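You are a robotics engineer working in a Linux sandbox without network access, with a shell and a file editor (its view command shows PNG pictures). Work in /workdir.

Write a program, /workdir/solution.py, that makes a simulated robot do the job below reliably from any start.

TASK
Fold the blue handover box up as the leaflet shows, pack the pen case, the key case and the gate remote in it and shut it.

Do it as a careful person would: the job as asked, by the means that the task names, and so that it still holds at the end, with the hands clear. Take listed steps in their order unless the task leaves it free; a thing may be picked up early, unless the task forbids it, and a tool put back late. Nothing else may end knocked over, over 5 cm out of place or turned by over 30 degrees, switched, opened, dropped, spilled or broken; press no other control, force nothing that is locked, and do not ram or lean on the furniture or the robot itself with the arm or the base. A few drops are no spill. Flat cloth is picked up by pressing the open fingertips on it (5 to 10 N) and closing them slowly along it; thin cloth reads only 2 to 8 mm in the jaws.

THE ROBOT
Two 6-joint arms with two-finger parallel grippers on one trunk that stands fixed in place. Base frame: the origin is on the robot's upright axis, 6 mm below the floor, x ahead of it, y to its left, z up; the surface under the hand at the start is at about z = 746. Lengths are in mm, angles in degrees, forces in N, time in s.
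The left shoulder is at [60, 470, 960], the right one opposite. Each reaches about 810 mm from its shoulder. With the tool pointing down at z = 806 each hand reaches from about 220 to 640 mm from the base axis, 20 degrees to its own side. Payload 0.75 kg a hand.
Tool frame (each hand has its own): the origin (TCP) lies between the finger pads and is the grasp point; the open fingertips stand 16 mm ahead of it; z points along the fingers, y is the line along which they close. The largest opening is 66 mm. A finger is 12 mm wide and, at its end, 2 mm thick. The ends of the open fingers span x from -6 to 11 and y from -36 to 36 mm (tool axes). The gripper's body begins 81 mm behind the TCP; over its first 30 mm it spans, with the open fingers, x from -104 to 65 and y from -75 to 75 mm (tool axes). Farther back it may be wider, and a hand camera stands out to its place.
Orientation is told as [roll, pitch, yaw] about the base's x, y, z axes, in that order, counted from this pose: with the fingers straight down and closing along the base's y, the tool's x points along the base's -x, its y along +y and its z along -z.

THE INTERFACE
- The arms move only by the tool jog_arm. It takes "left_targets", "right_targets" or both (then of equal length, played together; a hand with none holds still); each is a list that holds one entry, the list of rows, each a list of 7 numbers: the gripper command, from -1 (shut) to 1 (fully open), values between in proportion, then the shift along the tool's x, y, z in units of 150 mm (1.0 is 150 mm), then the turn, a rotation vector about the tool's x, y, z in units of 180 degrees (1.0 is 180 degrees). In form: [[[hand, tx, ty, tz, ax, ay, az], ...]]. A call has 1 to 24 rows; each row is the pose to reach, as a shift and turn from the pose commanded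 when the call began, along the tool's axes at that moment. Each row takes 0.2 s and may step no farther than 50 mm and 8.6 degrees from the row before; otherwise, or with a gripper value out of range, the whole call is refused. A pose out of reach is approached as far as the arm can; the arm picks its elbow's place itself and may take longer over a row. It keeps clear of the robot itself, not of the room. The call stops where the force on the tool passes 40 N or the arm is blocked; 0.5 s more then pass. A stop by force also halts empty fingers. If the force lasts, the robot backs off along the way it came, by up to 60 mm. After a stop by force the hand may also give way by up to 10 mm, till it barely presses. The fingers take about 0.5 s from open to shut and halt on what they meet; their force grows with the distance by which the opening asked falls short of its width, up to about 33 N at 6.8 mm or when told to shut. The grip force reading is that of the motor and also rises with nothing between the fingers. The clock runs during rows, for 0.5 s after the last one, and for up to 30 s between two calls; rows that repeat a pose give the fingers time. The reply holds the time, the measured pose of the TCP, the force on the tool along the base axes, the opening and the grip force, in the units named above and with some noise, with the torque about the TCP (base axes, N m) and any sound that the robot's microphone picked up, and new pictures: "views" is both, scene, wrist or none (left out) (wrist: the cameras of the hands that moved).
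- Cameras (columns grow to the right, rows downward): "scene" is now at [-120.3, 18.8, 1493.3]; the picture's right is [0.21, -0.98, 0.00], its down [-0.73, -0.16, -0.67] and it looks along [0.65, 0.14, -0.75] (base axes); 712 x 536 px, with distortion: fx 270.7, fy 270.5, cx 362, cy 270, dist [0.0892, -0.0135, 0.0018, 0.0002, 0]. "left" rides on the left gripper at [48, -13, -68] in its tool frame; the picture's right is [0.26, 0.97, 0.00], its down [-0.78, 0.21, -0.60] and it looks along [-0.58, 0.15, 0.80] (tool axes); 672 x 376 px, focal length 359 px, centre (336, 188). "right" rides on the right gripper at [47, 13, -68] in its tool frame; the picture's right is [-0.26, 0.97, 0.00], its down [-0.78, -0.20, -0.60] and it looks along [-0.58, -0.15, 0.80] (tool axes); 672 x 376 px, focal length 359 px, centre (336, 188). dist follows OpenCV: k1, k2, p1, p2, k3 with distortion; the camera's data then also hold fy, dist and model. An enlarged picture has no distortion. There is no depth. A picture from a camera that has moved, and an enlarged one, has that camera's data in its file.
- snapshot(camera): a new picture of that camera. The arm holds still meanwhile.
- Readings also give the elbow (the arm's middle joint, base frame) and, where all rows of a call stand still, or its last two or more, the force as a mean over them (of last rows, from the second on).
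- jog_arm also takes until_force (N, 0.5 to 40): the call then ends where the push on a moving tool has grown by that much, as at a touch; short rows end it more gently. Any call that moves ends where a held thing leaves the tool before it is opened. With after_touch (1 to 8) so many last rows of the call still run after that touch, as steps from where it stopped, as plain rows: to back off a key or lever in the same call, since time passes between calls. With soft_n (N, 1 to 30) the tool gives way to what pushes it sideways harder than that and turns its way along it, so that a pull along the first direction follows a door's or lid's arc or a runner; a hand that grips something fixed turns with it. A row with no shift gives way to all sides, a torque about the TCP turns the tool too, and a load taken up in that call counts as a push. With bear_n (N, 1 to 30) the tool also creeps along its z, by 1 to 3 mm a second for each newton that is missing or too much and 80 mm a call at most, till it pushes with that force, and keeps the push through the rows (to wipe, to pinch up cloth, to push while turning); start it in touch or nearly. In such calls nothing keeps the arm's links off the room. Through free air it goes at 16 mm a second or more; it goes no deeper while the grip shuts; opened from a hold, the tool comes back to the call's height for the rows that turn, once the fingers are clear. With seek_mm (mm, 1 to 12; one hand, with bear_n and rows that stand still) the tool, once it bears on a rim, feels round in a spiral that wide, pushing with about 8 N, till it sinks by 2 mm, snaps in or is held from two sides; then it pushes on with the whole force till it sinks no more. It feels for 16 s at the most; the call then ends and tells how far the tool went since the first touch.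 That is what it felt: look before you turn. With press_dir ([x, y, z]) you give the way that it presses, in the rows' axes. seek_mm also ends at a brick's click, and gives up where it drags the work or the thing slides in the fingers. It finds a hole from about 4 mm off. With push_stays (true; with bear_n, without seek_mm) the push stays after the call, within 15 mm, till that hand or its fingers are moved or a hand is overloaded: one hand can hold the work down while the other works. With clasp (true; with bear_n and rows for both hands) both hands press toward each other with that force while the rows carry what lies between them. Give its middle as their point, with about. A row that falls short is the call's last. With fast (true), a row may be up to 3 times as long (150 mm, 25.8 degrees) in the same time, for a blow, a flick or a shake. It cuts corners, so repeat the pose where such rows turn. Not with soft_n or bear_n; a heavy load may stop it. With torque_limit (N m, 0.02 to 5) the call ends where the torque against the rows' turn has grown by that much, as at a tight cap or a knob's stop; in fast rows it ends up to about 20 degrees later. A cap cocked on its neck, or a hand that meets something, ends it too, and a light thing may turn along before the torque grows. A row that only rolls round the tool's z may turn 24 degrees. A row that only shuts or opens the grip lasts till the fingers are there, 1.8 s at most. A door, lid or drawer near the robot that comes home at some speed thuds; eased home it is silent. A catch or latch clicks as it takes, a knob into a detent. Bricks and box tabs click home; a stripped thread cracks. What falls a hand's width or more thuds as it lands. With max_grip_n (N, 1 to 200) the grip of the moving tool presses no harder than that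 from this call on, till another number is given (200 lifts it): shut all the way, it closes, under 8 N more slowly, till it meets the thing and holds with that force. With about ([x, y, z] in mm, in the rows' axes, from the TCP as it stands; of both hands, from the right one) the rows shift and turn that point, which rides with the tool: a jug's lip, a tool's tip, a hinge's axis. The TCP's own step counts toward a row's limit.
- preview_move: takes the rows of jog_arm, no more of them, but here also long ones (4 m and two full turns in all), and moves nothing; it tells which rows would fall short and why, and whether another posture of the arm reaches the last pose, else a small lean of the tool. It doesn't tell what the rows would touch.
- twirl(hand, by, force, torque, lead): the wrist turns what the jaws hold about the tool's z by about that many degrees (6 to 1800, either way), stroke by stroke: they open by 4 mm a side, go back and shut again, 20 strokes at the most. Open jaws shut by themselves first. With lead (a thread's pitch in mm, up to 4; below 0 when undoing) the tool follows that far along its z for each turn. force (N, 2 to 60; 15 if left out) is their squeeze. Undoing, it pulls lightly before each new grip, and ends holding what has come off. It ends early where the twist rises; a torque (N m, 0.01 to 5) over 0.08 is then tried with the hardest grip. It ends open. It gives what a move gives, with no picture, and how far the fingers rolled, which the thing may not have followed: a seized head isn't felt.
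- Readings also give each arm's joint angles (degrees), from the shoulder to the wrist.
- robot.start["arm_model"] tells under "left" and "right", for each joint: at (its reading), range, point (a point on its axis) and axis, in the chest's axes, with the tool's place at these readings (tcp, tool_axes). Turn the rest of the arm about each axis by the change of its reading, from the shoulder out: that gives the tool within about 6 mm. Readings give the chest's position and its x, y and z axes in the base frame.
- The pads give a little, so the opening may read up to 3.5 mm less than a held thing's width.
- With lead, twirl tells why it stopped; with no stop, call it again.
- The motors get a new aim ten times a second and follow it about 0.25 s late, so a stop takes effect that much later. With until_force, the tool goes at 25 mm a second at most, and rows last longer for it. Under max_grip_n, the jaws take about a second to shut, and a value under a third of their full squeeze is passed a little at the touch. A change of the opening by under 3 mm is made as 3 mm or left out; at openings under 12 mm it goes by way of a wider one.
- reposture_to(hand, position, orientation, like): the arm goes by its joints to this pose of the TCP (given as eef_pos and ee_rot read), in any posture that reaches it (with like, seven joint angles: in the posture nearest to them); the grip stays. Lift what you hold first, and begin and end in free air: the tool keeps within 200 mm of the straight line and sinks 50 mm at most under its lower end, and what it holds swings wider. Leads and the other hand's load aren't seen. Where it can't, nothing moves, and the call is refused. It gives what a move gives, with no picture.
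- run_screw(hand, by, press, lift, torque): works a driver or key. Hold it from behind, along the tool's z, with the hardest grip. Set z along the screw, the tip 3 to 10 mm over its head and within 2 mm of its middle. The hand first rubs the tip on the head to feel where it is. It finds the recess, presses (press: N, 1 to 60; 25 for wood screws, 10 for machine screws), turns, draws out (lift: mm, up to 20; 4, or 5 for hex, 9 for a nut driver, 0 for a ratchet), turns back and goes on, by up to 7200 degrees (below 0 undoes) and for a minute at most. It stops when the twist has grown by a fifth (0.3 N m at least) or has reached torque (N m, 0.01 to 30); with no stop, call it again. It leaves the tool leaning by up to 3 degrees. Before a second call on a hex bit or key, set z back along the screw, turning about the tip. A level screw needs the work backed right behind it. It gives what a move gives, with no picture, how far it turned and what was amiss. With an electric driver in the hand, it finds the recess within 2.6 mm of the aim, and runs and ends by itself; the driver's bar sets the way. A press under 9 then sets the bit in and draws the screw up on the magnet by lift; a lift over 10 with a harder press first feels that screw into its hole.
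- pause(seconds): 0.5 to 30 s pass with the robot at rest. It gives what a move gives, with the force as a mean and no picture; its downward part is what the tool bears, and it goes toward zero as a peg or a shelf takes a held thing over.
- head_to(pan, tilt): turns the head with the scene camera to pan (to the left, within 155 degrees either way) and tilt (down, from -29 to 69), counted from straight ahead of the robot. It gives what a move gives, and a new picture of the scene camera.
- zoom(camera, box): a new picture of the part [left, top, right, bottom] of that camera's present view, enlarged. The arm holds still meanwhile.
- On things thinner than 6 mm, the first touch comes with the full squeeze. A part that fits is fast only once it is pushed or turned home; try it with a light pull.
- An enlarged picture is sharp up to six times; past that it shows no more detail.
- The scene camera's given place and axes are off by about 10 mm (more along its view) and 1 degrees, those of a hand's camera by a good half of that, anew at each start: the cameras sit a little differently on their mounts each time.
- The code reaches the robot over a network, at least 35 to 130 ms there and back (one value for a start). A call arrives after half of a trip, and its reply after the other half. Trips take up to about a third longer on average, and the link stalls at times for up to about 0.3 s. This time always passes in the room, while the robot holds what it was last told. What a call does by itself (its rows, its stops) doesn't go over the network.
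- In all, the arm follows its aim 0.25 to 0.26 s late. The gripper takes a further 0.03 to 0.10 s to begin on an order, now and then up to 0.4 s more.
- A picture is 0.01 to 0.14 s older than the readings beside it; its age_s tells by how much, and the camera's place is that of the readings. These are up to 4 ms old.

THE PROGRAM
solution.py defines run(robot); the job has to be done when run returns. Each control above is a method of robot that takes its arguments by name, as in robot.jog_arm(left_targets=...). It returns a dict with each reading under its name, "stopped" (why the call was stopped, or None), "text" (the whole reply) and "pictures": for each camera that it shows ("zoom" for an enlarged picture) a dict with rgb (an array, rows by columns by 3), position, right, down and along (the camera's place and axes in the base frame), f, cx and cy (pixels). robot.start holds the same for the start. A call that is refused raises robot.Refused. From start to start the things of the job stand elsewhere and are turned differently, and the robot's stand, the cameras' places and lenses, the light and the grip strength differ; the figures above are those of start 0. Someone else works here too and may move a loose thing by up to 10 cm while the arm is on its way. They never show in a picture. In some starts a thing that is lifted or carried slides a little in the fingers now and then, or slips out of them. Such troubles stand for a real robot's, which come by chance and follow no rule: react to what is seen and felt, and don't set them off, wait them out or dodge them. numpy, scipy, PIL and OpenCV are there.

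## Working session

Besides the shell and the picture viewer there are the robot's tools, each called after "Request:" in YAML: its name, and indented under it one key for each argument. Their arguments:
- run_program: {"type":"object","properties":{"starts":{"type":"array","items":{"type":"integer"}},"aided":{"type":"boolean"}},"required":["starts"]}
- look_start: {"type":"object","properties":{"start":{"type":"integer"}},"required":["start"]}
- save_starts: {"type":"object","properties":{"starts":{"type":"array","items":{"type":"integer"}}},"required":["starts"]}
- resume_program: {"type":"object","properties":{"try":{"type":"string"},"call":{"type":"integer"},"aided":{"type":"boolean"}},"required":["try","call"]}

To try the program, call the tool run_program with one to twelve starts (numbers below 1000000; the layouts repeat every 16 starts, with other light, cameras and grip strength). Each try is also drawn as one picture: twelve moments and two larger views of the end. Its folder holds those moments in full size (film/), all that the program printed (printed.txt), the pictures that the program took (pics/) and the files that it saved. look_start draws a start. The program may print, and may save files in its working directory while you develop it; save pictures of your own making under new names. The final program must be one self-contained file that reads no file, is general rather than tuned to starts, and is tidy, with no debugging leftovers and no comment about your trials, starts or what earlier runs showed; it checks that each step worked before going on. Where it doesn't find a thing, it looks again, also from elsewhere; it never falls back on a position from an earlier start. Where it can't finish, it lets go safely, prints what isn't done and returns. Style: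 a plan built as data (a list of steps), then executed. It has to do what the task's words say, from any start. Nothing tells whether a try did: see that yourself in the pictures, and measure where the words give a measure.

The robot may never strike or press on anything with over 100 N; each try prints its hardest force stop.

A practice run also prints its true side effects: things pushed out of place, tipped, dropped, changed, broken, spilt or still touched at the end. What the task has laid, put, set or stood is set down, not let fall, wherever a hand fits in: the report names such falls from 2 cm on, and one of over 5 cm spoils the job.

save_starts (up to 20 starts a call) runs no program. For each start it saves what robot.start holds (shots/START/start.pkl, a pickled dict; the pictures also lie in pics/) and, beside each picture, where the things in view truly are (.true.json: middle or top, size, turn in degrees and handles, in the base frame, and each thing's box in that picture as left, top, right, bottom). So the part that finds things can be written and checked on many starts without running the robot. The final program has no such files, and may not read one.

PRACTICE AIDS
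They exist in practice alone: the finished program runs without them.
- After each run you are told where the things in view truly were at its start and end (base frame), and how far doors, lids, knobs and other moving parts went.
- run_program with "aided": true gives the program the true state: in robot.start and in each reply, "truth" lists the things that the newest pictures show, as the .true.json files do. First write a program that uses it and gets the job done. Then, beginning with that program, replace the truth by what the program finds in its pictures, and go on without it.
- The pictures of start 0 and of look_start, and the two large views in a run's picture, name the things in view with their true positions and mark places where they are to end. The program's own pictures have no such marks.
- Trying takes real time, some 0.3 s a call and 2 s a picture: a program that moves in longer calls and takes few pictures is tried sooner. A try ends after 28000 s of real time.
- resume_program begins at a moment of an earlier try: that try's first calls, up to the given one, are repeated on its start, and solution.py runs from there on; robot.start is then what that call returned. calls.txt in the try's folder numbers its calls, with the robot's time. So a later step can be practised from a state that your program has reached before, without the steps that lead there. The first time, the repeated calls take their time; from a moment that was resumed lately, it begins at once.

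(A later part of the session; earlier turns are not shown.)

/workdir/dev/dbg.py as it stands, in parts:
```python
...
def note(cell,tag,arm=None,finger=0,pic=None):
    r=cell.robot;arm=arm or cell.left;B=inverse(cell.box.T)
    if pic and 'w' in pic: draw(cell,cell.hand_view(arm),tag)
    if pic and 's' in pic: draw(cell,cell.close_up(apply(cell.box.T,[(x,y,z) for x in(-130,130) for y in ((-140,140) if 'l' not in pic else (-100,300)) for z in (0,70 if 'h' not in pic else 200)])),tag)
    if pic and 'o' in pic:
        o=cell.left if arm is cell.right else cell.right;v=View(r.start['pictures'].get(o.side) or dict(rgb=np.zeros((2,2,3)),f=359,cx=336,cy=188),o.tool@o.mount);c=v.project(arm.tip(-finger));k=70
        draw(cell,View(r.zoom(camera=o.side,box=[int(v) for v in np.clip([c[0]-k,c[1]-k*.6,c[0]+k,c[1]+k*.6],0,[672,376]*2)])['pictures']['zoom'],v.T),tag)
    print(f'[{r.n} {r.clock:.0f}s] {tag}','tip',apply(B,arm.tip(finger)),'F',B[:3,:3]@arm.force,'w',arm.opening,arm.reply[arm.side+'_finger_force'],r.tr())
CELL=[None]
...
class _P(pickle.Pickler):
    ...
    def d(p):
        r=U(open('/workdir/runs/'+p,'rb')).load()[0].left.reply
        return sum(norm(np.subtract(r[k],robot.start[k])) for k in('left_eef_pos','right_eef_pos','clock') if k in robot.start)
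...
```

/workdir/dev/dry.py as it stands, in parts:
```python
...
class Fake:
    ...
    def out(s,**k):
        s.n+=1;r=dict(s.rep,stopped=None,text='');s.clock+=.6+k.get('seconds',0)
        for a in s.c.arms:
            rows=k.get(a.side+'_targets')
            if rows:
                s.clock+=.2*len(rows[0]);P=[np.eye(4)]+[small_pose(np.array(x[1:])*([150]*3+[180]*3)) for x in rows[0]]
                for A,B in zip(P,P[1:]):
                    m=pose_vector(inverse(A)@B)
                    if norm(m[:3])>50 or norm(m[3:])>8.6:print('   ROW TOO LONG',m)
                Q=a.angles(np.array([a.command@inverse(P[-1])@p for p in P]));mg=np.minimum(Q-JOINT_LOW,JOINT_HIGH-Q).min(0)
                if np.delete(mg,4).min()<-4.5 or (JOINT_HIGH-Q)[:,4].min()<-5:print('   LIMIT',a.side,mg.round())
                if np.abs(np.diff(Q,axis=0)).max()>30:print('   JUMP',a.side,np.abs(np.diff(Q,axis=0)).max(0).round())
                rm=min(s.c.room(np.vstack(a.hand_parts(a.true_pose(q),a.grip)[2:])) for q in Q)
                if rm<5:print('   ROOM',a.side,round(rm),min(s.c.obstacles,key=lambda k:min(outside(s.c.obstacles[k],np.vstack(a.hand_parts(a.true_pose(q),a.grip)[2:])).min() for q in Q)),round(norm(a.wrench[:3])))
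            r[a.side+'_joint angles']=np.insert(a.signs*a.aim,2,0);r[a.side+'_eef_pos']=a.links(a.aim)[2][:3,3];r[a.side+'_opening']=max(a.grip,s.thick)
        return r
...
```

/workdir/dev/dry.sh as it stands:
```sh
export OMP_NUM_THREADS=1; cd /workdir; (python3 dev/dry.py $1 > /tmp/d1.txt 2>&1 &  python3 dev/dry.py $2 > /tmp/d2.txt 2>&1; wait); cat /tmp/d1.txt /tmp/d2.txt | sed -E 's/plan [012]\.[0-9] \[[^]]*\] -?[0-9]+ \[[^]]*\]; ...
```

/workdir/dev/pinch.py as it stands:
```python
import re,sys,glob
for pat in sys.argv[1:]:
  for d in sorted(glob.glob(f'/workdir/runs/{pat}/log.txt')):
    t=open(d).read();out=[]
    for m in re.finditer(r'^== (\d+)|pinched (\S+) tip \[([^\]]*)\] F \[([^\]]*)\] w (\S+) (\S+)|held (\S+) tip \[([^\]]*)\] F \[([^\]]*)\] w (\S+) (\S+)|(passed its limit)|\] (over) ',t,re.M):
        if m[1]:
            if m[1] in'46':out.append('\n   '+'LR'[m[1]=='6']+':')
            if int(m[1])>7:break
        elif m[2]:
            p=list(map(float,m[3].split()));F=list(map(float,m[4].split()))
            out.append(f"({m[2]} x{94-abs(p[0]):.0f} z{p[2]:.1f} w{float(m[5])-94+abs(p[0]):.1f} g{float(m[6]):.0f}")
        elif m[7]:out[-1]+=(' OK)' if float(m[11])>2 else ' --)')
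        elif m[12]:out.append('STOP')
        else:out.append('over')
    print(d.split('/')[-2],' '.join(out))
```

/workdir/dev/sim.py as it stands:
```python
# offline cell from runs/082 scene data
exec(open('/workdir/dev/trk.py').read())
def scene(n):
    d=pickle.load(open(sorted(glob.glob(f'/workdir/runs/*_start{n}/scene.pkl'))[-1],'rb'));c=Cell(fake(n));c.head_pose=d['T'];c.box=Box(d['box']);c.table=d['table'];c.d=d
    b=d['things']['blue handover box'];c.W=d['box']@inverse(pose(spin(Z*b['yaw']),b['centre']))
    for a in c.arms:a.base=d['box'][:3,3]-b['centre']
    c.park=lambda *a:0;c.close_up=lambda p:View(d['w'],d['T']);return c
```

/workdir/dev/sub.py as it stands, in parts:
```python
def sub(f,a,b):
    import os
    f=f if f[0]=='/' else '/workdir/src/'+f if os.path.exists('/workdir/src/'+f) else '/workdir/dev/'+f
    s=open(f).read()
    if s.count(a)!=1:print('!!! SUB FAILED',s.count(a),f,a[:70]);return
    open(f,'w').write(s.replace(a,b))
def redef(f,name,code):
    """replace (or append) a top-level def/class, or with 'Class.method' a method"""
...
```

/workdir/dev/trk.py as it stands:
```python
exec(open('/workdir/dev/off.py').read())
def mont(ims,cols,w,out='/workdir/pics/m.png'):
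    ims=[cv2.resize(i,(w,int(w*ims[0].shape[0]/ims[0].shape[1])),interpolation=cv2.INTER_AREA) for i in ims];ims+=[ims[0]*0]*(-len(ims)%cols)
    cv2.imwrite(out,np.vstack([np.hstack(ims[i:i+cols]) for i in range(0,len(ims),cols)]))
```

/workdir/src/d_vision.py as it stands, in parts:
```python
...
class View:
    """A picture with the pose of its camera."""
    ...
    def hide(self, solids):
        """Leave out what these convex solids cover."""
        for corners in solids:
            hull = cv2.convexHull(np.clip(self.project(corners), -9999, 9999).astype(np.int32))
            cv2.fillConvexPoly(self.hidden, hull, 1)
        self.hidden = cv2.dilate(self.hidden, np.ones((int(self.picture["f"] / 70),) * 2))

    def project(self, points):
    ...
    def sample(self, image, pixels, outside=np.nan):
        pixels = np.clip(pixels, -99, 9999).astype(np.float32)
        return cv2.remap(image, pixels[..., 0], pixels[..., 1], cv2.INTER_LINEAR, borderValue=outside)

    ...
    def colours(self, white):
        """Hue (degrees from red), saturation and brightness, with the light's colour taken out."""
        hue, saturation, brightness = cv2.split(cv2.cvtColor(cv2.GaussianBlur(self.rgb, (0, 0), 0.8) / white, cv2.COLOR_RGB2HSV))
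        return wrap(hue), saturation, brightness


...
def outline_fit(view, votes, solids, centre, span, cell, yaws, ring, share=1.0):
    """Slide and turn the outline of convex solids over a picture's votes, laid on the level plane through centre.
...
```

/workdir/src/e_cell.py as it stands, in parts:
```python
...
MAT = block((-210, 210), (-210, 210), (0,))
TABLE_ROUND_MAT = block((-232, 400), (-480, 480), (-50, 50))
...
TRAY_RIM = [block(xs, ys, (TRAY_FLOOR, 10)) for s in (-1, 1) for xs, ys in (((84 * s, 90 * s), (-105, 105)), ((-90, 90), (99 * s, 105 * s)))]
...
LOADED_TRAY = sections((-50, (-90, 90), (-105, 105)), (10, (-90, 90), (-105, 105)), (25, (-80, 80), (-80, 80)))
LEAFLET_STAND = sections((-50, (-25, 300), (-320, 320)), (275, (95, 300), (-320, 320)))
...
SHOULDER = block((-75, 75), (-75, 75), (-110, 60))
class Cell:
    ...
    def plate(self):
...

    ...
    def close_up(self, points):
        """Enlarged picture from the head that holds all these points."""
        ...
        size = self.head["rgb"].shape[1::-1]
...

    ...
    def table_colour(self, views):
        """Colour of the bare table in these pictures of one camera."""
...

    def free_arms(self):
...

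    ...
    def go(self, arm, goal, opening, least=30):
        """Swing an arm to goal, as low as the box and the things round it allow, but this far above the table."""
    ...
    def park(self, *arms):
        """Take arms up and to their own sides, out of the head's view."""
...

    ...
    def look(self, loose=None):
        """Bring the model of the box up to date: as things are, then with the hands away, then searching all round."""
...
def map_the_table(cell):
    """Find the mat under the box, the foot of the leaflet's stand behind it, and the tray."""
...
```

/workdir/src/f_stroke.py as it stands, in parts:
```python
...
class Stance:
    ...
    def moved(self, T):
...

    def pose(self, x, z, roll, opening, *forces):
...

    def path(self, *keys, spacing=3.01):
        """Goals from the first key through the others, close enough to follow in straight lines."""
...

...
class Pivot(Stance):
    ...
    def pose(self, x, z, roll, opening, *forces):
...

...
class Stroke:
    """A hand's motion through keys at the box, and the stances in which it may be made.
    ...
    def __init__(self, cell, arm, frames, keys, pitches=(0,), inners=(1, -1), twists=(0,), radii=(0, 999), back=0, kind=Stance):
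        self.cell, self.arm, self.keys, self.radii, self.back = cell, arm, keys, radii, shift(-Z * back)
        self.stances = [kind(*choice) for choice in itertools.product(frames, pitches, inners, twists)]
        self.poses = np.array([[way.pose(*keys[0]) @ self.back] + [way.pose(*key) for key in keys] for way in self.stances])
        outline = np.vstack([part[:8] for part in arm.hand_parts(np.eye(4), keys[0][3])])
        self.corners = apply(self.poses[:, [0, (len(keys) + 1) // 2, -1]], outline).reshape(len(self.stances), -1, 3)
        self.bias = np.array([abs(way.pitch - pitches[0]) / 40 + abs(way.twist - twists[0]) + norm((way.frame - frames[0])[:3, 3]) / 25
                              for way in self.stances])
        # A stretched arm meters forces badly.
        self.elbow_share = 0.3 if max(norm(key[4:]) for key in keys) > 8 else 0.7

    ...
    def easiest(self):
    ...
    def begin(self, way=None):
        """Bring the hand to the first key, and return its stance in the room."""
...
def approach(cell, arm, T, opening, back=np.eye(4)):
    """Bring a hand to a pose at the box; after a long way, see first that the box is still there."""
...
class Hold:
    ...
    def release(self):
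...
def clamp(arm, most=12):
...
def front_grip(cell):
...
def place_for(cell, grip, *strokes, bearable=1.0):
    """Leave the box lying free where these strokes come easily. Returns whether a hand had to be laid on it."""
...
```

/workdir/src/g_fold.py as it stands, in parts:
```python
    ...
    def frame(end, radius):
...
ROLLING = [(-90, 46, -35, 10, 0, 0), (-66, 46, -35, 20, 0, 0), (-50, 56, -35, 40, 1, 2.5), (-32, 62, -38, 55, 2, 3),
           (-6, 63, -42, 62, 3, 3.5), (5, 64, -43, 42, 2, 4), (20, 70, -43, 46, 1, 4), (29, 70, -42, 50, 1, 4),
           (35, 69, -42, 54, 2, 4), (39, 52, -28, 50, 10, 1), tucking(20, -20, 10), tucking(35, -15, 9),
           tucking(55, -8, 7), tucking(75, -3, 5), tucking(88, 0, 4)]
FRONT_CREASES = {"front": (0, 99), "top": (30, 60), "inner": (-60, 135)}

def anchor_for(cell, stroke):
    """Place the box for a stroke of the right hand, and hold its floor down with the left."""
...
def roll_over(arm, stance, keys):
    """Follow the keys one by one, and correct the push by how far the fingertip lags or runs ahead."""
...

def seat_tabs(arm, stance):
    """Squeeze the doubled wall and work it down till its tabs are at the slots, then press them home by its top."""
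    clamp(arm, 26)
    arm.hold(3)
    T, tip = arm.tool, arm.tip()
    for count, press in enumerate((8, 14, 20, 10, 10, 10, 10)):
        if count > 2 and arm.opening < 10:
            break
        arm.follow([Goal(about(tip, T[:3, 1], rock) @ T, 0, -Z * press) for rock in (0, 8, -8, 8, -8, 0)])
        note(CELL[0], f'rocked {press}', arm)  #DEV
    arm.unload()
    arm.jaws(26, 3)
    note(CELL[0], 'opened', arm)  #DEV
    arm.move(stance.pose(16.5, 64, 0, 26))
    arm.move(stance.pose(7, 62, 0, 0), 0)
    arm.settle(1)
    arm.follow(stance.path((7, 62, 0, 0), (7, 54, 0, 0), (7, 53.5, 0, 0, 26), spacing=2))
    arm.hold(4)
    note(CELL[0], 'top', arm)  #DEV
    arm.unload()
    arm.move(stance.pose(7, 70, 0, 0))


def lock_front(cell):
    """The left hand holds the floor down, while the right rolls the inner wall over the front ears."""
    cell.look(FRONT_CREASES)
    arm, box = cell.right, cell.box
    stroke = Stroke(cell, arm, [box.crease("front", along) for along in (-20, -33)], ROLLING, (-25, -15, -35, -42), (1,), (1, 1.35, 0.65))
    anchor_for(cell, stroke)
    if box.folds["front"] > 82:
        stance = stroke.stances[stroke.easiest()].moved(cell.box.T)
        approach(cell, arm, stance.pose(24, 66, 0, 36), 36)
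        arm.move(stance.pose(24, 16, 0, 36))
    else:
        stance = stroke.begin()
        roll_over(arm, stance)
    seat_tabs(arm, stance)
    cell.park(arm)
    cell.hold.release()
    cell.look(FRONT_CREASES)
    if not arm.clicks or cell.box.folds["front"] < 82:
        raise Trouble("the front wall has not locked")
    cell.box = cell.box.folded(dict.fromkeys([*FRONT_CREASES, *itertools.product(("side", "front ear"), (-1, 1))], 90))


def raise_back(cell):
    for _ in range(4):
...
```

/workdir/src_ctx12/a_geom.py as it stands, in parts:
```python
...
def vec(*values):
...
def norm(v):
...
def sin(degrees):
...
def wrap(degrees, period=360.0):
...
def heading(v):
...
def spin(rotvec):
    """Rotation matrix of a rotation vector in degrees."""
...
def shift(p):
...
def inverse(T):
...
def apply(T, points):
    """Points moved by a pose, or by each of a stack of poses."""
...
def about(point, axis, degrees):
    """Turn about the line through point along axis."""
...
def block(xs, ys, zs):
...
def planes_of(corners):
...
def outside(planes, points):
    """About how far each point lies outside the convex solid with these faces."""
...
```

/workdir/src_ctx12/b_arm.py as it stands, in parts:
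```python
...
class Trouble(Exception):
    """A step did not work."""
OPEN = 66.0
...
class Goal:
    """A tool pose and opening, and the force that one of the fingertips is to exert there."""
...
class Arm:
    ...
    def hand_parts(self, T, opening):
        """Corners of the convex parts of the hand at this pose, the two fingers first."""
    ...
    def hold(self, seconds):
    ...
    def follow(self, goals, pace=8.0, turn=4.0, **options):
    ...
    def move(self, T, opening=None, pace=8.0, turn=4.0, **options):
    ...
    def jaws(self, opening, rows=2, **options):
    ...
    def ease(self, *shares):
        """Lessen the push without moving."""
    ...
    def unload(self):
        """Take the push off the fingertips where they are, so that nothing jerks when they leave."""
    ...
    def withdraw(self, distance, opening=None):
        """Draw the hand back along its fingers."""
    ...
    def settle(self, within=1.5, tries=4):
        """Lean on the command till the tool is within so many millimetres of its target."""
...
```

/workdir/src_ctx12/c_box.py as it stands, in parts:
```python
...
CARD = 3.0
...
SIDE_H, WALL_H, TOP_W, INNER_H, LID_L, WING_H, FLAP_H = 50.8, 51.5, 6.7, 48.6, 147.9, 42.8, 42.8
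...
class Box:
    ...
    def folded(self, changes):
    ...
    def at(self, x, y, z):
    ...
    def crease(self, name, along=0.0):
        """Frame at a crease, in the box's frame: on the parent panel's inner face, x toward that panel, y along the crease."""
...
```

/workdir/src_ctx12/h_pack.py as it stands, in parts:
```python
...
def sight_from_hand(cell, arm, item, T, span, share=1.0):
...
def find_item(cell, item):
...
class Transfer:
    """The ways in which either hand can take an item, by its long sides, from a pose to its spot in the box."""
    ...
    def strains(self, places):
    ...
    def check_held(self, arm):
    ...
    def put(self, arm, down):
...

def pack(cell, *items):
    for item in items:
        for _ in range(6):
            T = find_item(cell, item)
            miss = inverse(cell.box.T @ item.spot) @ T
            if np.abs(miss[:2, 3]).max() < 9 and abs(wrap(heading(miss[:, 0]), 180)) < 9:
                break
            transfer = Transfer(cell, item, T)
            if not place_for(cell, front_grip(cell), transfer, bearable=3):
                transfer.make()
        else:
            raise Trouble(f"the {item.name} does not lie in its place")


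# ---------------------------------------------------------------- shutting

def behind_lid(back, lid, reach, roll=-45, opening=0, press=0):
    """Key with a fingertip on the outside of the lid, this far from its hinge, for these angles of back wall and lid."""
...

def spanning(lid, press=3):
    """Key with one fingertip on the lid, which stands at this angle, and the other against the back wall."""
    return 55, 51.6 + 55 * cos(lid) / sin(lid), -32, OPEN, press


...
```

```bash
cd /workdir && bash dev/ed.sh <<'E'
sub('g_fold.py','''FRONT_CREASES = {''','''# An inner wall that hangs over already must not be pressed before the front wall stands.
ROLLING_AGAIN = [ROLLING[4], ROLLING[6], (35, 66, -42, 48, 2, 4), (39, 45, -28, 45, 5, 3)] + ROLLING[10:]
FRONT_CREASES = {''')
redef('g_fold.py','seat_tabs','''
def work_down(arm, stance):
    """Squeeze the doubled wall, and rock the jaws down it till they have dragged its tabs into the slots."""
    clamp(arm, 26)
    arm.hold(3)
    T, tip = arm.tool, arm.tip()
    for count in range(7):
        press = min(20, 8 + 6 * count) if count < 3 or arm.opening < 10 else 10
        arm.follow([Goal(about(tip, T[:3, 1], rock) @ T, 0, -Z * press) for rock in (0, 8, -8, 8, -8, 0)])
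        note(CELL[0], f'rocked {press}', arm)  #DEV
        if arm.clicks or stance.tip(arm)[2] < 3:
            break
    arm.unload()


def seat_tabs(arm, stance):
    """Get the tabs into their slots, with a fresh grip if need be, and press them home by the wall's top."""
    for count in range(3):
        if count:
            arm.jaws(15, 3)
            arm.move(stance.pose(11, 18, 0, 15))
        work_down(arm, stance)
        if arm.clicks:
            break
    arm.jaws(26, 3)
    note(CELL[0], 'opened', arm)  #DEV
    arm.move(stance.pose(16.5, 64, 0, 26))
    arm.move(stance.pose(6, 62, 0, 0), 0)
    arm.settle(1)
    arm.follow(stance.path((6, 62, 0, 0), (6, 54, 0, 0), (6, 53.5, 0, 0, 24), spacing=2))
    arm.hold(4)
    note(CELL[0], 'top', arm)  #DEV
    arm.unload()
    arm.move(stance.pose(6, 70, 0, 0))
''')
redef('g_fold.py','lock_front','''
def lock_front(cell):
    """The left hand holds the floor down, while the right rolls the inner wall over the front ears."""
    cell.look(FRONT_CREASES)
    arm, folds = cell.right, cell.box.folds
    keys = ROLLING_AGAIN if folds["front"] > 35 and folds["top"] + folds["inner"] > 90 else ROLLING
    stroke = Stroke(cell, arm, [cell.box.crease("front", -20)], keys, (-25, -15, -35, -40), (1,), (1, 1.35, 0.65))
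    anchor_for(cell, stroke)
    if folds["front"] > 82:
        stance = stroke.stances[stroke.easiest()].moved(cell.box.T)
        approach(cell, arm, stance.pose(24, 66, 0, 36), 36)
        arm.move(stance.pose(24, 16, 0, 36))
    else:
        stance, arm.clicks = stroke.begin(), 0
        roll_over(arm, stance, keys)
    seat_tabs(arm, stance)
    cell.park(arm)
    cell.hold.release()
    cell.look(FRONT_CREASES)
    if not arm.clicks or cell.box.folds["front"] < 82:
        raise Trouble("the front wall has not locked")
    cell.box = cell.box.folded(dict.fromkeys([*FRONT_CREASES, *itertools.product(("side", "front ear"), (-1, 1))], 90))
''')
redef('h_pack.py','Transfer.pick','''
    def pick(self, arm, grip, sure):
        """Take the item, unless the hand's camera shows it elsewhere and its place is not sure. Returns whether it is taken."""
        cell, item = self.cell, self.item
        cell.go(arm, shift(Z * 30) @ self.T @ grip, item.width + 20, 45)
        arm.settle()
        seen = sight_from_hand(cell, arm, item, self.T, 10, 0.4)
        miss = np.zeros(3) if seen is None else (inverse(self.T) @ seen)[:3, 3]
        if not sure and (seen is None or norm(miss) > 14):
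            return False
        down = self.T @ shift(X * np.clip(miss[0], -12, 12)) @ grip
        arm.follow([Goal(shift(Z * height) @ down, arm.grip) for height in (22, 0)], pace=5)
        arm.settle(2, 2)
        arm.jaws(0, 6, max_grip_n=22)
        note(cell, 'picked', arm)  #DEV
        arm.move(shift(Z * 15) @ down)
        self.check_held(arm)
        return True
''')
redef('h_pack.py','Transfer.make','''
    def make(self, sure):
        putting, spot = self.ways[self.strains(self.cell.box.T[None]).argmin()]
        print('  transfer', putting.stances[0].pitch, putting.stances[0].inner, self.strains(self.cell.box.T[None]).min().round(1), putting.arm.side, round(np.degrees(np.arcsin(putting.stances[0].frame[2, 0]))))  #DEV
        if self.pick(putting.arm, inverse(spot) @ putting.poses[0, 2], sure):
            self.put(putting.arm, self.cell.box.T @ putting.poses[0, 2])
''')
redef('h_pack.py','pack','''
def pack(cell, *items):
    for item in items:
        tried_at = np.inf
        for _ in range(7):
            T = find_item(cell, item)
            miss = inverse(cell.box.T @ item.spot) @ T
            if np.abs(miss[:2, 3]).max() < 9 and abs(wrap(heading(miss[:, 0]), 180)) < 9:
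                break
            transfer = Transfer(cell, item, T)
            if not place_for(cell, front_grip(cell), transfer, bearable=3):
                transfer.make(sure=norm(T[:3, 3] - tried_at) < 5)
                tried_at = T[:3, 3]
        else:
            raise Trouble(f"the {item.name} does not lie in its place")
''')
E
python3 - <<'E'
p='/workdir/src/h_pack.py';t=open(p).read();i=t.index('def spanning(')
t=t[:i]+'''def spanning(lid, press=3, gap=1):
    """Key with one fingertip on the lid, which stands at this angle, and the other this far behind the back wall."""
    return behind_lid(90, lid, 57, -np.degrees(np.arccos((57 * sin(lid) + 1 + gap) / OPEN)), OPEN, press)


LOW_HAND = -62
# A finger lies flat across the front wall's top; its sharp tip would dig into the card.
STEADYING = [(14, 72, LOW_HAND, 0), (14, 58, LOW_HAND, 0), (14, 52.5, LOW_HAND, 0), (14, 52.5, LOW_HAND, 0, 15)]
# The push that bends the flap straight down, counted from its crease, and the room that it leaves between the hands.
PUSHING = np.array([(x, z, LOW_HAND, 0, 0, push) for x, z, push in ((-42, -14, 0), (-19, -14, 1), (-11, -20, 3), (-2, -22, 4))])
TUCKED_GAP = 143.0


def tuck_flap(cell, front, rear):
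    """Push the flap in against the left hand, and take it down into the box with both hands."""
    left, right = cell.arms
    x, _, z = rear.tip(left)
    box = cell.box.folded({"back": 90, "lid": np.clip(heading(vec(z - WALL_H, x)), 64, 78)})
    x, _, z = (inverse(front.frame) @ box.T @ box.crease("flap"))[:3, 3]
    keys = PUSHING + (x, z, 0, 0, 0, 0)
    right.move(front.pose(*keys[0]))
    right.settle()
    note(cell, f'ready {box.folds["lid"]:.1f}', right)  #DEV
    right.follow(front.path(*keys))
    key = keys[-1]
    for _ in range(5):
        slack = (left.tip(-rear.inner) - right.tip()) @ cell.box.T[:3, 1] - TUCKED_GAP
        note(cell, f'pushed {slack:.1f}', right)  #DEV
        if not 2 < abs(slack) < 30:
            break
        key[0] += np.clip(1.5 * slack, -6, 8)
        right.follow(front.path(key, key), pace=3)
    if slack > 8:
        raise Trouble("the flap does not give")
    for lid, key in zip((71, 75, 80), np.linspace(key, (key[0] - 5, 57, *key[2:]), 4)[1:]):
        right.follow(front.path(key, key), pace=3)
        left.follow(rear.path(spanning(lid - 4), spanning(lid), spacing=1.5))
        note(cell, 'lowered', right)  #DEV
    right.ease(0.5, 0)
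    right.withdraw(45)


def swing_lid_shut(cell):
    """The right hand keeps the box from sliding while the left brings the lid over; then it tucks the flap in."""
    left, right = cell.arms
    back, lid = cell.box.folds["back"] - 14, min(60, cell.box.folds["lid"])
    # A lid that is creased already is pushed near its hinge, or the wings would jam on the back ears.
    reach, over = 124 - 1.6 * max(0, lid), spanning(64, gap=7)
    upright = (90, lid, reach, -45 + lid / 4, OPEN, 0)
    raising = [behind_lid(*key) for key in ((back, lid, 190), *np.linspace((back, lid, reach, -45, 0, 0), upright, 7),
                                            *np.linspace(upright, (90, 64, 57, *over[2:]), 8)[1:])]
    at_lid = Stroke(cell, left, [cell.box.crease("back")], raising + [spanning(67), spanning(90)], (0, 10, -10))
    at_flap = Stroke(cell, right, [cell.box.crease("front")], STEADYING + [(-45, 90, LOW_HAND, 0)], (0, -10, 10, -20, -30))
    place_for(cell, front_grip(cell), at_lid, at_flap)
    front, rear = at_flap.easiest(), at_lid.easiest()
    if back + cell.box.folds["lid"] < 138:
        right.follow(at_flap.begin(front).path(*STEADYING))
        note(cell, 'steadied', right)  #DEV
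        left.follow(at_lid.begin(rear).path(*raising, spacing=5))
        note(cell, 'raised', left, at_lid.stances[rear].inner)  #DEV
        left.settle(2, 2)
        note(cell, 'settled', left, at_lid.stances[rear].inner)  #DEV
        right.unload()
        note(cell, 'unloaded', right)  #DEV
        right.move(shift(Z * 4) @ right.target, pace=2)
        note(cell, 'lifted', right)  #DEV
        right.withdraw(80)
        note(cell, 'away', left, at_lid.stances[rear].inner)  #DEV
    else:
        approach(cell, right, cell.box.T @ at_flap.poses[front, -1], 0)
        approach(cell, left, cell.box.T @ at_lid.poses[rear, -3], OPEN)
    rear = at_lid.stances[rear].moved(cell.box.T)
    left.follow(rear.path(over, spanning(67)))
    note(cell, 'spanned', left, rear.inner)  #DEV
    tuck_flap(cell, at_flap.stances[front].moved(cell.box.T), rear)
    left.follow(rear.path(spanning(80), spanning(90), spacing=2))
    if rear.tip(left)[2] < 60:
        left.follow(rear.path(spanning(90), spanning(90, 16)))
        left.hold(10)
    note(cell, 'pressed', left, rear.inner)  #DEV
    left.unload()
    left.withdraw(60)
    cell.park(right, left)


def shut_lid(cell):
    for _ in range(4):
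        cell.look({"back": (21, 99), "lid": (-6, 105)})
        if cell.box.folds["back"] + cell.box.folds["lid"] > 174:
            return
        swing_lid_shut(cell)
        cell.box = cell.box.folded({"back": 88, "lid": 92})
    raise Trouble("the lid does not stay shut")
'''
open(p,'w').write(t)
E
bash dev/dry.sh "0 1 2 3" "5 6 10 11"
```

```text
##### 0 [459. 181.] -7 tray [ 466. -174.]
10 turn_ear_in 1s  stroke left 0 1 0 1.3; 
22 pack 1s TROUBLE the pen case lies out of reach
23 pack 1s TROUBLE the key case lies out of reach
24 pack 1s TROUBLE the gate remote lies out of reach
25 pack 1s TROUBLE the pen case lies out of reach
26 shut_lid 2s ROOM right 1 tray 15; ROOM right 1 tray 0
calls 345 clock 983
##### 1 [517. 209.] -28 tray [324. -82.]
4 raise_side 1s stroke left 0 1 0 1.4; stroke left 0 1 0 1.4; stroke left 0 1 0 1.2; stroke left 0 1 0 1.1
14 bend_top 3s plan 3.1 [427. 134.] 32 [0.0, 0.4, 2.1]; stroke right -25 1 0 2.1
15 lock_front 2s stroke right -40 1 0.65 2.0
18 raise_back 1s stroke right -48 1 0 2.1
19 fold_wing 1s ROOM left -12 plate 0
22 pack 1s TROUBLE the pen case lies out of reach
23 pack 1s TROUBLE the key case lies out of reach
24 pack 1s TROUBLE the gate remote lies out of reach
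25 pack 1s TROUBLE the pen case lies out of reach
calls 368 clock 1043
##### 2 [401. 182.] 13 tray [ 342. -160.]
22 pack 1s TROUBLE the pen case lies out of reach
23 pack 1s TROUBLE the key case lies out of reach
24 pack 1s TROUBLE the gate remote lies out of reach
25 pack 1s TROUBLE the pen case lies out of reach
26 shut_lid 2s ROOM right 5 tray 15; ROOM right 5 tray 0
calls 332 clock 949
##### 3 [361. 154.] 25 tray [ 375. -201.]
22 pack 1s TROUBLE the pen case lies out of reach
23 pack 1s TROUBLE the key case lies out of reach
24 pack 1s TROUBLE the gate remote lies out of reach
25 pack 1s TROUBLE the pen case lies out of reach
calls 349 clock 981
##### 5 [399. 270.] 8 tray [341. -96.]
14 bend_top 4s stroke right -33 1 0 1.4
22 pack 1s TROUBLE the pen case lies out of reach
23 pack 1s TROUBLE the key case lies out of reach
24 pack 1s TROUBLE the gate remote lies out of reach
25 pack 1s TROUBLE the pen case lies out of reach
26 shut_lid 2s ROOM right 1 tray 15; ROOM right 1 tray 0
calls 378 clock 1054
##### 6 [448. 215.] 17 tray [405. -97.]
14 bend_top 3s plan 8.2 [403. 200.] 27 [0.0, 0.0, 7.6]; stroke right -33 1 0.6 7.6
15 lock_front 2s plan 4.1 [388. 155.] 17 [0.0, 0.0, 1.2]; stroke right -40 1 1 1.2
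18 raise_back 1s stroke right -48 1 0 1.9
22 pack 1s TROUBLE the pen case lies out of reach
23 pack 1s TROUBLE the key case lies out of reach
24 pack 1s TROUBLE the gate remote lies out of reach
25 pack 1s TROUBLE the pen case lies out of reach
26 shut_lid 1s stroke right 0 1 0 8.9; ROOM right -10 tray 15; ROOM right -10 tray 0
calls 354 clock 1000
##### 10 [416. 190.] 50 tray [ 530. -136.]
14 bend_top 3s stroke right -33 1 0.6 1.6
22 pack 1s TROUBLE the pen case lies out of reach
23 pack 1s TROUBLE the key case lies out of reach
24 pack 1s TROUBLE the gate remote lies out of reach
25 pack 1s TROUBLE the pen case lies out of reach
26 shut_lid 2s ROOM right -2 tray 15; ROOM right -2 tray 0
calls 330 clock 955
##### 11 [482. 101.] 6 tray [ 476. -246.]
22 pack 1s TROUBLE the pen case lies out of reach
23 pack 1s TROUBLE the key case lies out of reach
24 pack 1s TROUBLE the gate remote lies out of reach
25 pack 1s TROUBLE the pen case lies out of reach
calls 344 clock 976
```

```bash
cd /workdir && bash dev/ed.sh <<'E'
sub('f_stroke.py','''        outline = np.vstack([part[:8] for part in arm.hand_parts(np.eye(4), keys[0][3])])
        self.corners = apply(self.poses[:, [0, (len(keys) + 1) // 2, -1]], outline).reshape(len(self.stances), -1, 3)
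''','''        hand = np.vstack([part[:8] for part in arm.hand_parts(np.eye(4), keys[0][3])])
        first, middle, last = (self.poses[:, index] for index in (0, (len(keys) + 1) // 2, -1))
        self.corners = np.hstack([apply(first, hand), apply(middle, hand[16:]), apply(last, hand)])
''')
E
bash dev/dry.sh "0 1 2 3" "5 6 10 11"; cat /tmp/l6.py
```

```text
##### 0 [459. 181.] -7 tray [ 466. -174.]
10 turn_ear_in 2s  stroke left 0 1 0 1.3; 
26 shut_lid 1s ROOM right 5 tray 15; ROOM right 5 tray 0
calls 395 clock 1127
##### 1 [517. 209.] -28 tray [324. -82.]
4 raise_side 1s stroke left 0 1 0 1.4; stroke left 0 1 0 1.4; stroke left 0 1 0 1.2; stroke left 0 1 0 1.1
14 bend_top 3s plan 3.1 [397. 149.] 42 [0.0, 0.4, 2.1]; stroke right -25 1 0 2.1
15 lock_front 2s plan 3.0 [457. 134.] 22 [0.0, 0.0, 2.0]; stroke right -40 1 0.65 2.0
18 raise_back 1s stroke right -48 1 0 2.1
19 fold_wing 1s ROOM left -12 plate 0
22 pack 2s transfer -14 -1 7.6 left 20
23 pack 1s transfer 0 1 0.0 left 0
24 pack 1s transfer 14 1 2.2 left -11
calls 398 clock 1130
##### 2 [401. 182.] 13 tray [ 342. -160.]
19 fold_wing 1s ROOM left 1 plate 0
26 shut_lid 2s ROOM right -4 tray 15; ROOM right -4 tray 0
calls 373 clock 1075
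##### 3 [361. 154.] 25 tray [ 375. -201.]
26 shut_lid 2s ROOM right 2 tray 15; ROOM right 2 tray 0
calls 399 clock 1128
##### 5 [399. 270.] 8 tray [341. -96.]
22 pack 1s transfer -27 -1 2.9 left 11
23 pack 1s transfer -14 1 0.4 left 0
24 pack 1s transfer 27 1 1.9 left 0
26 shut_lid 2s ROOM right 1 tray 15; ROOM right 1 tray 0
calls 394 clock 1114
##### 6 [448. 215.] 17 tray [405. -97.]
14 bend_top 3s plan 4.3 [388. 170.] 17 [0.0, 0.0, 3.5]; stroke right -33 1 0.6 3.5
15 lock_front 2s stroke right -40 1 1 4.5
18 raise_back 1s plan 3.7 [388. 140.] 17 [0.5, 0.0]; stroke right -48 1 0 5.7
22 pack 2s transfer -27 -1 8.3 left 20
23 pack 1s transfer -14 1 0.4 left 0
24 pack 2s transfer 27 -1 5.7 left -11
26 shut_lid 1s stroke right 0 1 0 8.9; ROOM right -10 tray 15; ROOM right -10 tray 0
calls 375 clock 1075
##### 10 [416. 190.] 50 tray [ 530. -136.]
19 fold_wing 1s ROOM left -11 plate 0
22 pack 3s plan 13.5 [431.  40.] 20 [0.0, 12.9]; transfer -14 1 12.9 right 20
calls 375 clock 1083
##### 11 [482. 101.] 6 tray [ 476. -246.]
calls 396 clock 1132
exec(open('/workdir/dev/sim.py').read())
import contextlib
ims=[]
for n in (1,6,10,8,3):
    c=scene(n)
    buf=io.StringIO()
    with contextlib.redirect_stdout(buf):map_the_table(c)
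    t=buf.getvalue().replace('[',' ').replace(']',' ').split();print(n,t)
    mat=pose(spin(Z*float(t[4])),(float(t[2]),float(t[3]),c.table))
    v=View(c.d['w'],c.head_pose)
    g=np.insert(np.mgrid[300:-340:-1.6,420:-420:-1.6].transpose(1,2,0),2,0,axis=2)
    im=v.sample(v.rgb,v.project(apply(mat,g)),0)[...,::-1].astype(np.uint8).copy()
    P=lambda x,y:(int((420-y)/1.6),int((300-x)/1.6))
    cv2.rectangle(im,P(210,210),P(-210,-210),(0,255,0),1);cv2.line(im,P(-232,420),P(-232,-420),(0,0,255),1)
    ims.append(im)
ims.append(cv2.resize(cv2.imread('/workdir/runs/088_start7/my/0591_item.png'),ims[0].shape[1::-1]))
cv2.imwrite('/workdir/pics/m2.png',np.vstack([np.hstack(ims[:3]),np.hstack(ims[3:])]))
```

```bash
cd /workdir && sed -i "s/round(norm(a.wrench\[:3\])))/round(norm(a.wrench[:3])),[f.name for f in __import__('traceback').extract_stack()[-6:-3]][::-1][1])/; s/if rm<5:/if rm<2:/" dev/dry.py && bash dev/dry.sh "1" "10" | grep ROOM; python3 - <<'E'
exec(open('/workdir/dev/sim.py').read())
import contextlib
ims=[]
for n in (1,6,10,8,3,5):
    c=scene(n)
    buf=io.StringIO()
    with contextlib.redirect_stdout(buf):map_the_table(c)
    t=buf.getvalue().split('\n')[1].replace('[',' ').replace(']',' ').split();print(n,buf.getvalue().replace('\n',';'))
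    mat=pose(spin(Z*float(t[3])),(float(t[1]),float(t[2]),c.table))
    v=View(c.d['w'],c.head_pose)
    g=np.insert(np.mgrid[300:-340:-1.6,340:-500:-1.6].transpose(1,2,0),2,0,axis=2)
    im=v.sample(v.rgb,v.project(apply(mat,g)),0)[...,::-1].astype(np.uint8).copy()
    P=lambda x,y:(int((340-y)/1.6),int((300-x)/1.6))
    im[np.abs(outside(c.obstacles['stand'],apply(mat,g)))<1]=(255,0,255)
    cv2.rectangle(im,P(210,210),P(-210,-210),(0,255,0),1);cv2.line(im,P(-232,420),P(-232,-520),(0,0,255),1)
    ims.append(im)
cv2.imwrite('/workdir/pics/m3.png',np.vstack([np.hstack(ims[:3]),np.hstack(ims[3:])]))
E
```

```text
19 fold_wing 1s ROOM left -12 plate 0 approach; ROOM left -12 plate 0 turn_panel; ROOM left -12 plate 0 fold_wing
19 fold_wing 1s ROOM left -11 plate 0 approach; ROOM left -11 plate 0 turn_panel; ROOM left -11 plate 0 fold_wing
1 map 0.3 [582.3 193.8] -36 0.56 [324.3 -82.2] 48;mat [572.5 209.1] -38;stand 212.0 0;
6 map 0.22 [498.1 260.1] 0 0.6 [405.1 -96.9] 93;mat [503.1 260.1] 0;stand 161.53166026867368 5;
10 map 0.36 [506.  215.3] 16 0.53 [ 530.  -135.7] 108;mat [515.  222.2] 13;stand 180.0 0;
8 map 0.25 [503.3 254. ] 8 0.55 [ 536.3 -169. ] 99;mat [508.1 252.5] 9;stand 172.0 0;
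3 map 0.34 [426.2 159.1] 0 0.63 [ 375.2 -200.9] 90;mat [456.2 159.1] 1;stand 177.41656325202464 -3;
5 map 0.33 [419.4 254.9] -2 0.58 [341.4 -96.1] 93;mat [429.4 254. ] -3;stand 196.66824450814403 -1;
```

View /workdir/pics/m3.png

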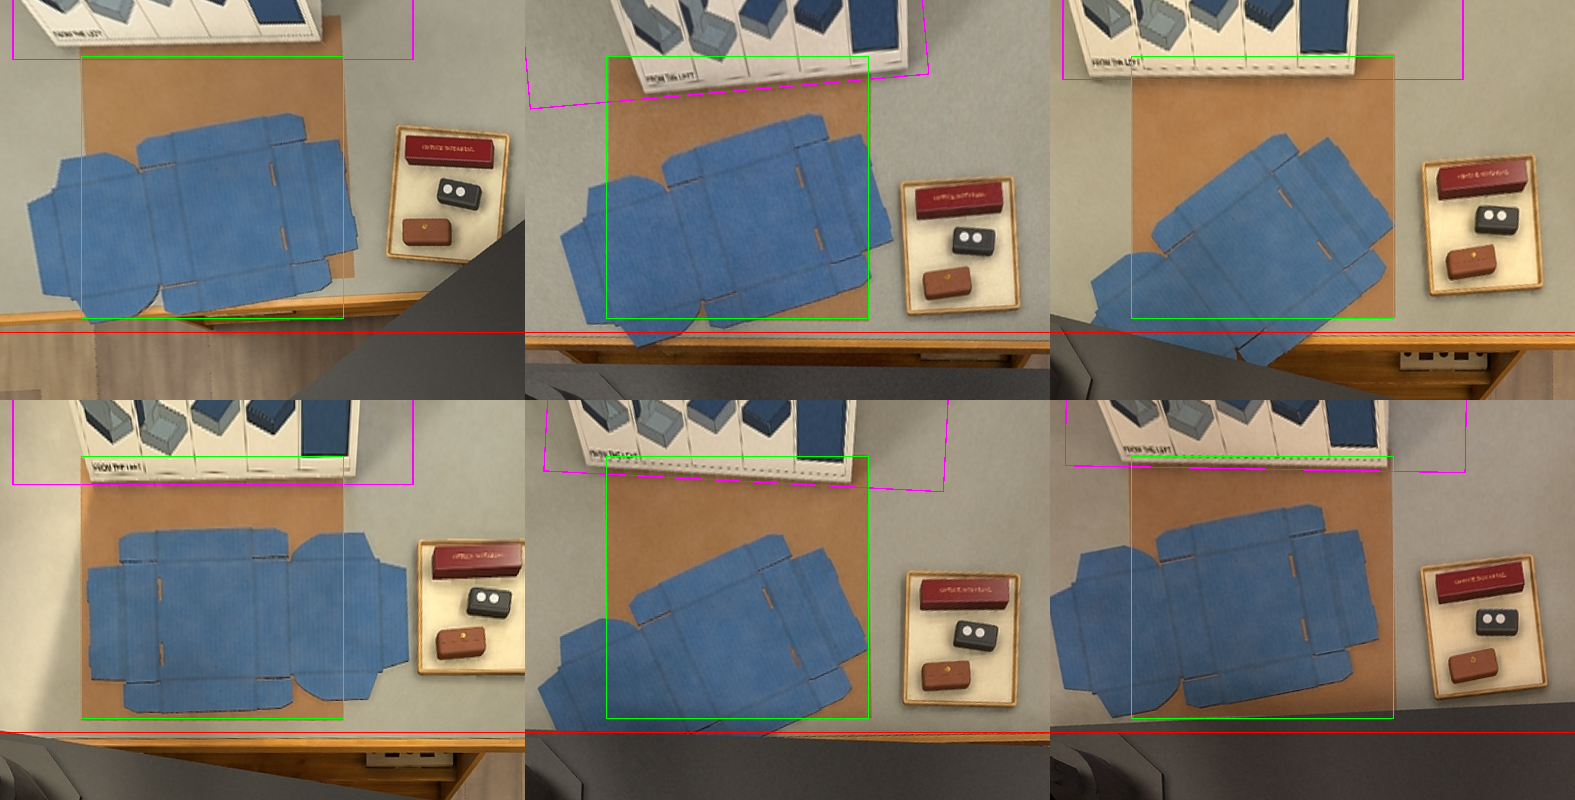

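```bash
cd /workdir && bash dev/ed.sh <<'E'
redef('e_cell.py','map_the_table','''
def map_the_table(cell):
    """Find the mat under the box, the foot of the leaflet's stand behind it, and the tray."""
    cell.park(*cell.free_arms())
    view = cell.close_up(block((210, 800), (-480, 620), (cell.table,)))
    cell.white["scene"] = cell.table_colour([view])
    hue, saturation, brightness = view.colours(cell.white["scene"])
    brown = (hue > 21) & (hue < 50) & (saturation > 0.25)
    pale = ~brown & (view.card < 0.3) & (brightness > 0.65)
    mat_score, mat = outline_fit(view, 1.0 * brown - pale, [MAT], cell.box.at(0, 0, -CARD / 2), 220, 5.0, range(-50, 40, 2), 20)
    tray_score, tray = outline_fit(view, 2.0 * brown - 1, TRAY_RIM, mat[:3, 3], 560, 3.0, range(0, 180, 3), 6)
    print('map', round(mat_score, 2), mat[:2, 3], round(heading(mat[:, 0])), round(tray_score, 2), tray[:2, 3], round(heading(tray[:, 0])))  #DEV
    if mat_score < 0.1 or tray_score < 0.3:
        raise Trouble("the mat or the tray was not found")
    grid = np.insert(np.mgrid[0:232:4, -192:193:4].T, 2, 0, axis=2)

    def on_mat(image):
        return view.sample(image.astype(np.float32), view.project(apply(mat, grid)), 0)

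    # The table's rim is brown too, and the stand may cover the mat's far edge: fit again by the mat's own shade, without that edge.
    own = np.all([np.abs(channel - np.median(on_mat(channel)[on_mat(brown) > 0.9])) < slack
                  for channel, slack in ((hue, 3.5), (saturation, 0.09))], axis=0)
    view.hide([apply(mat, block((120, 360), (-330, 330), (0,)))])
    mat = outline_fit(view, np.where(own, 1.0, -1.0 * (view.card < 0)), [MAT], apply(mat, X * 30), 55, 5.0,
                      heading(mat[:, 0]) + np.arange(-5, 6), 20)[1]
    print('mat', mat[:2, 3], round(heading(mat[:, 0])))  #DEV
    covered = np.maximum(on_mat(pale) * (grid[..., 0] > 60), grid[..., 0] > 210)
    beyond = grid[cv2.morphologyEx(covered, cv2.MORPH_OPEN, np.ones((3, 3))) > 0.5]
    foot, turn = max(((beyond @ spin(Z * turn)[:, 0]).min(), turn) for turn in range(-15, 16))
    print('stand', foot, turn)  #DEV
    cell.tray, cell.table_top = tray, planes_of(apply(mat, TABLE_ROUND_MAT))
    cell.obstacles = {"tray": planes_of(apply(tray, LOADED_TRAY)), "plate": planes_of(cell.plate()),
                      "stand": planes_of(apply(mat @ pose(spin(Z * turn)) @ shift(X * foot), LEAFLET_STAND))}
    cell.obstacles.update({arm.side: planes_of(SHOULDER + arm.shoulder) for arm in cell.arms})
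''')
E
cat > dev/mats.py <<'E'
exec(open('/workdir/dev/sim.py').read())
import contextlib
ims=[]
for n in range(12):
    c=scene(n)
    buf=io.StringIO()
    def cu(p,c=c):
        v=View(c.d['w'],c.d['T']);v.hide([c.plate()]);return v
    c.close_up=cu
    with contextlib.redirect_stdout(buf):map_the_table(c)
    t=buf.getvalue().split('\n')[1].replace('[',' ').replace(']',' ').split();print(n,buf.getvalue().replace('\n',';'))
    mat=pose(spin(Z*float(t[3])),(float(t[1]),float(t[2]),c.table))
    v=View(c.d['w'],c.head_pose);k=2.2
    g=np.insert(np.mgrid[300:-340:-k,340:-500:-k].transpose(1,2,0),2,0,axis=2)
    im=v.sample(v.rgb,v.project(apply(mat,g)),0)[...,::-1].astype(np.uint8).copy()
    P=lambda x,y:(int((340-y)/k),int((300-x)/k))
    im[np.abs(outside(c.obstacles['stand'],apply(mat,g)))<1.2]=(255,0,255)
    cv2.rectangle(im,P(210,210),P(-210,-210),(0,255,0),1);cv2.line(im,P(-232,420),P(-232,-520),(0,0,255),1)
    ims.append(im)
cv2.imwrite('/workdir/pics/m4.png',np.vstack([np.hstack(ims[i:i+4]) for i in (0,4,8)]))
E
python3 dev/mats.py
```

```text
0 map 0.34 [528.6 186.2] 2 0.59 [ 465.6 -173.8] 96;mat [528.5 182.2] 1;stand 187.02087021417194 7;
1 map 0.3 [582.3 193.8] -36 0.5 [324.3 -82.2] 48;mat [581.6 191.2] -35;stand 208.61684933719653 -1;
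2 map 0.31 [425.7 197.2] 0 0.62 [ 341.7 -159.8] 84;mat [410.7 197.2] -1;stand 212.0 0;
3 map 0.35 [426.2 159.1] 0 0.63 [ 375.2 -200.9] 90;mat [461.2 159.1] 1;stand 171.93965287364935 -3;
4 map 0.34 [477.7 101.4] -2 0.6 [ 381.7 -261.6] 93;mat [482.7 100.4] -2;stand 197.10734437556377 1;
5 map 0.29 [419.4 254.9] -2 0.5 [341.4 -96.1] 93;mat [394.4 258.8] -2;stand 212.0 0;
6 map 0.22 [498.1 260.1] 0 0.6 [405.1 -96.9] 93;mat [498.1 260.1] 0;stand 166.2136850030219 5;
7 map 0.35 [480.6  48.2] -2 0.63 [ 396.6 -314.8] 93;mat [480.6  47.1] -2;stand 198.09033569621067 4;
8 map 0.25 [503.3 254. ] 8 0.55 [ 536.3 -169. ] 99;mat [508.1 253.2] 9;stand 172.0 0;
9 map 0.35 [450.8 159.6] 2 0.63 [ 387.8 -194.4] 84;mat [450.8 160.7] 1;stand 198.09033569621067 -4;
10 map 0.36 [506.  215.3] 16 0.53 [ 530.  -135.7] 108;mat [519.8 223.6] 13;stand 173.46004782055604 1;
11 map 0.23 [497.1 126. ] 8 0.56 [ 476.1 -246. ] 102;mat [501.8 125.2] 8;stand 159.74895215058513 -8;
```

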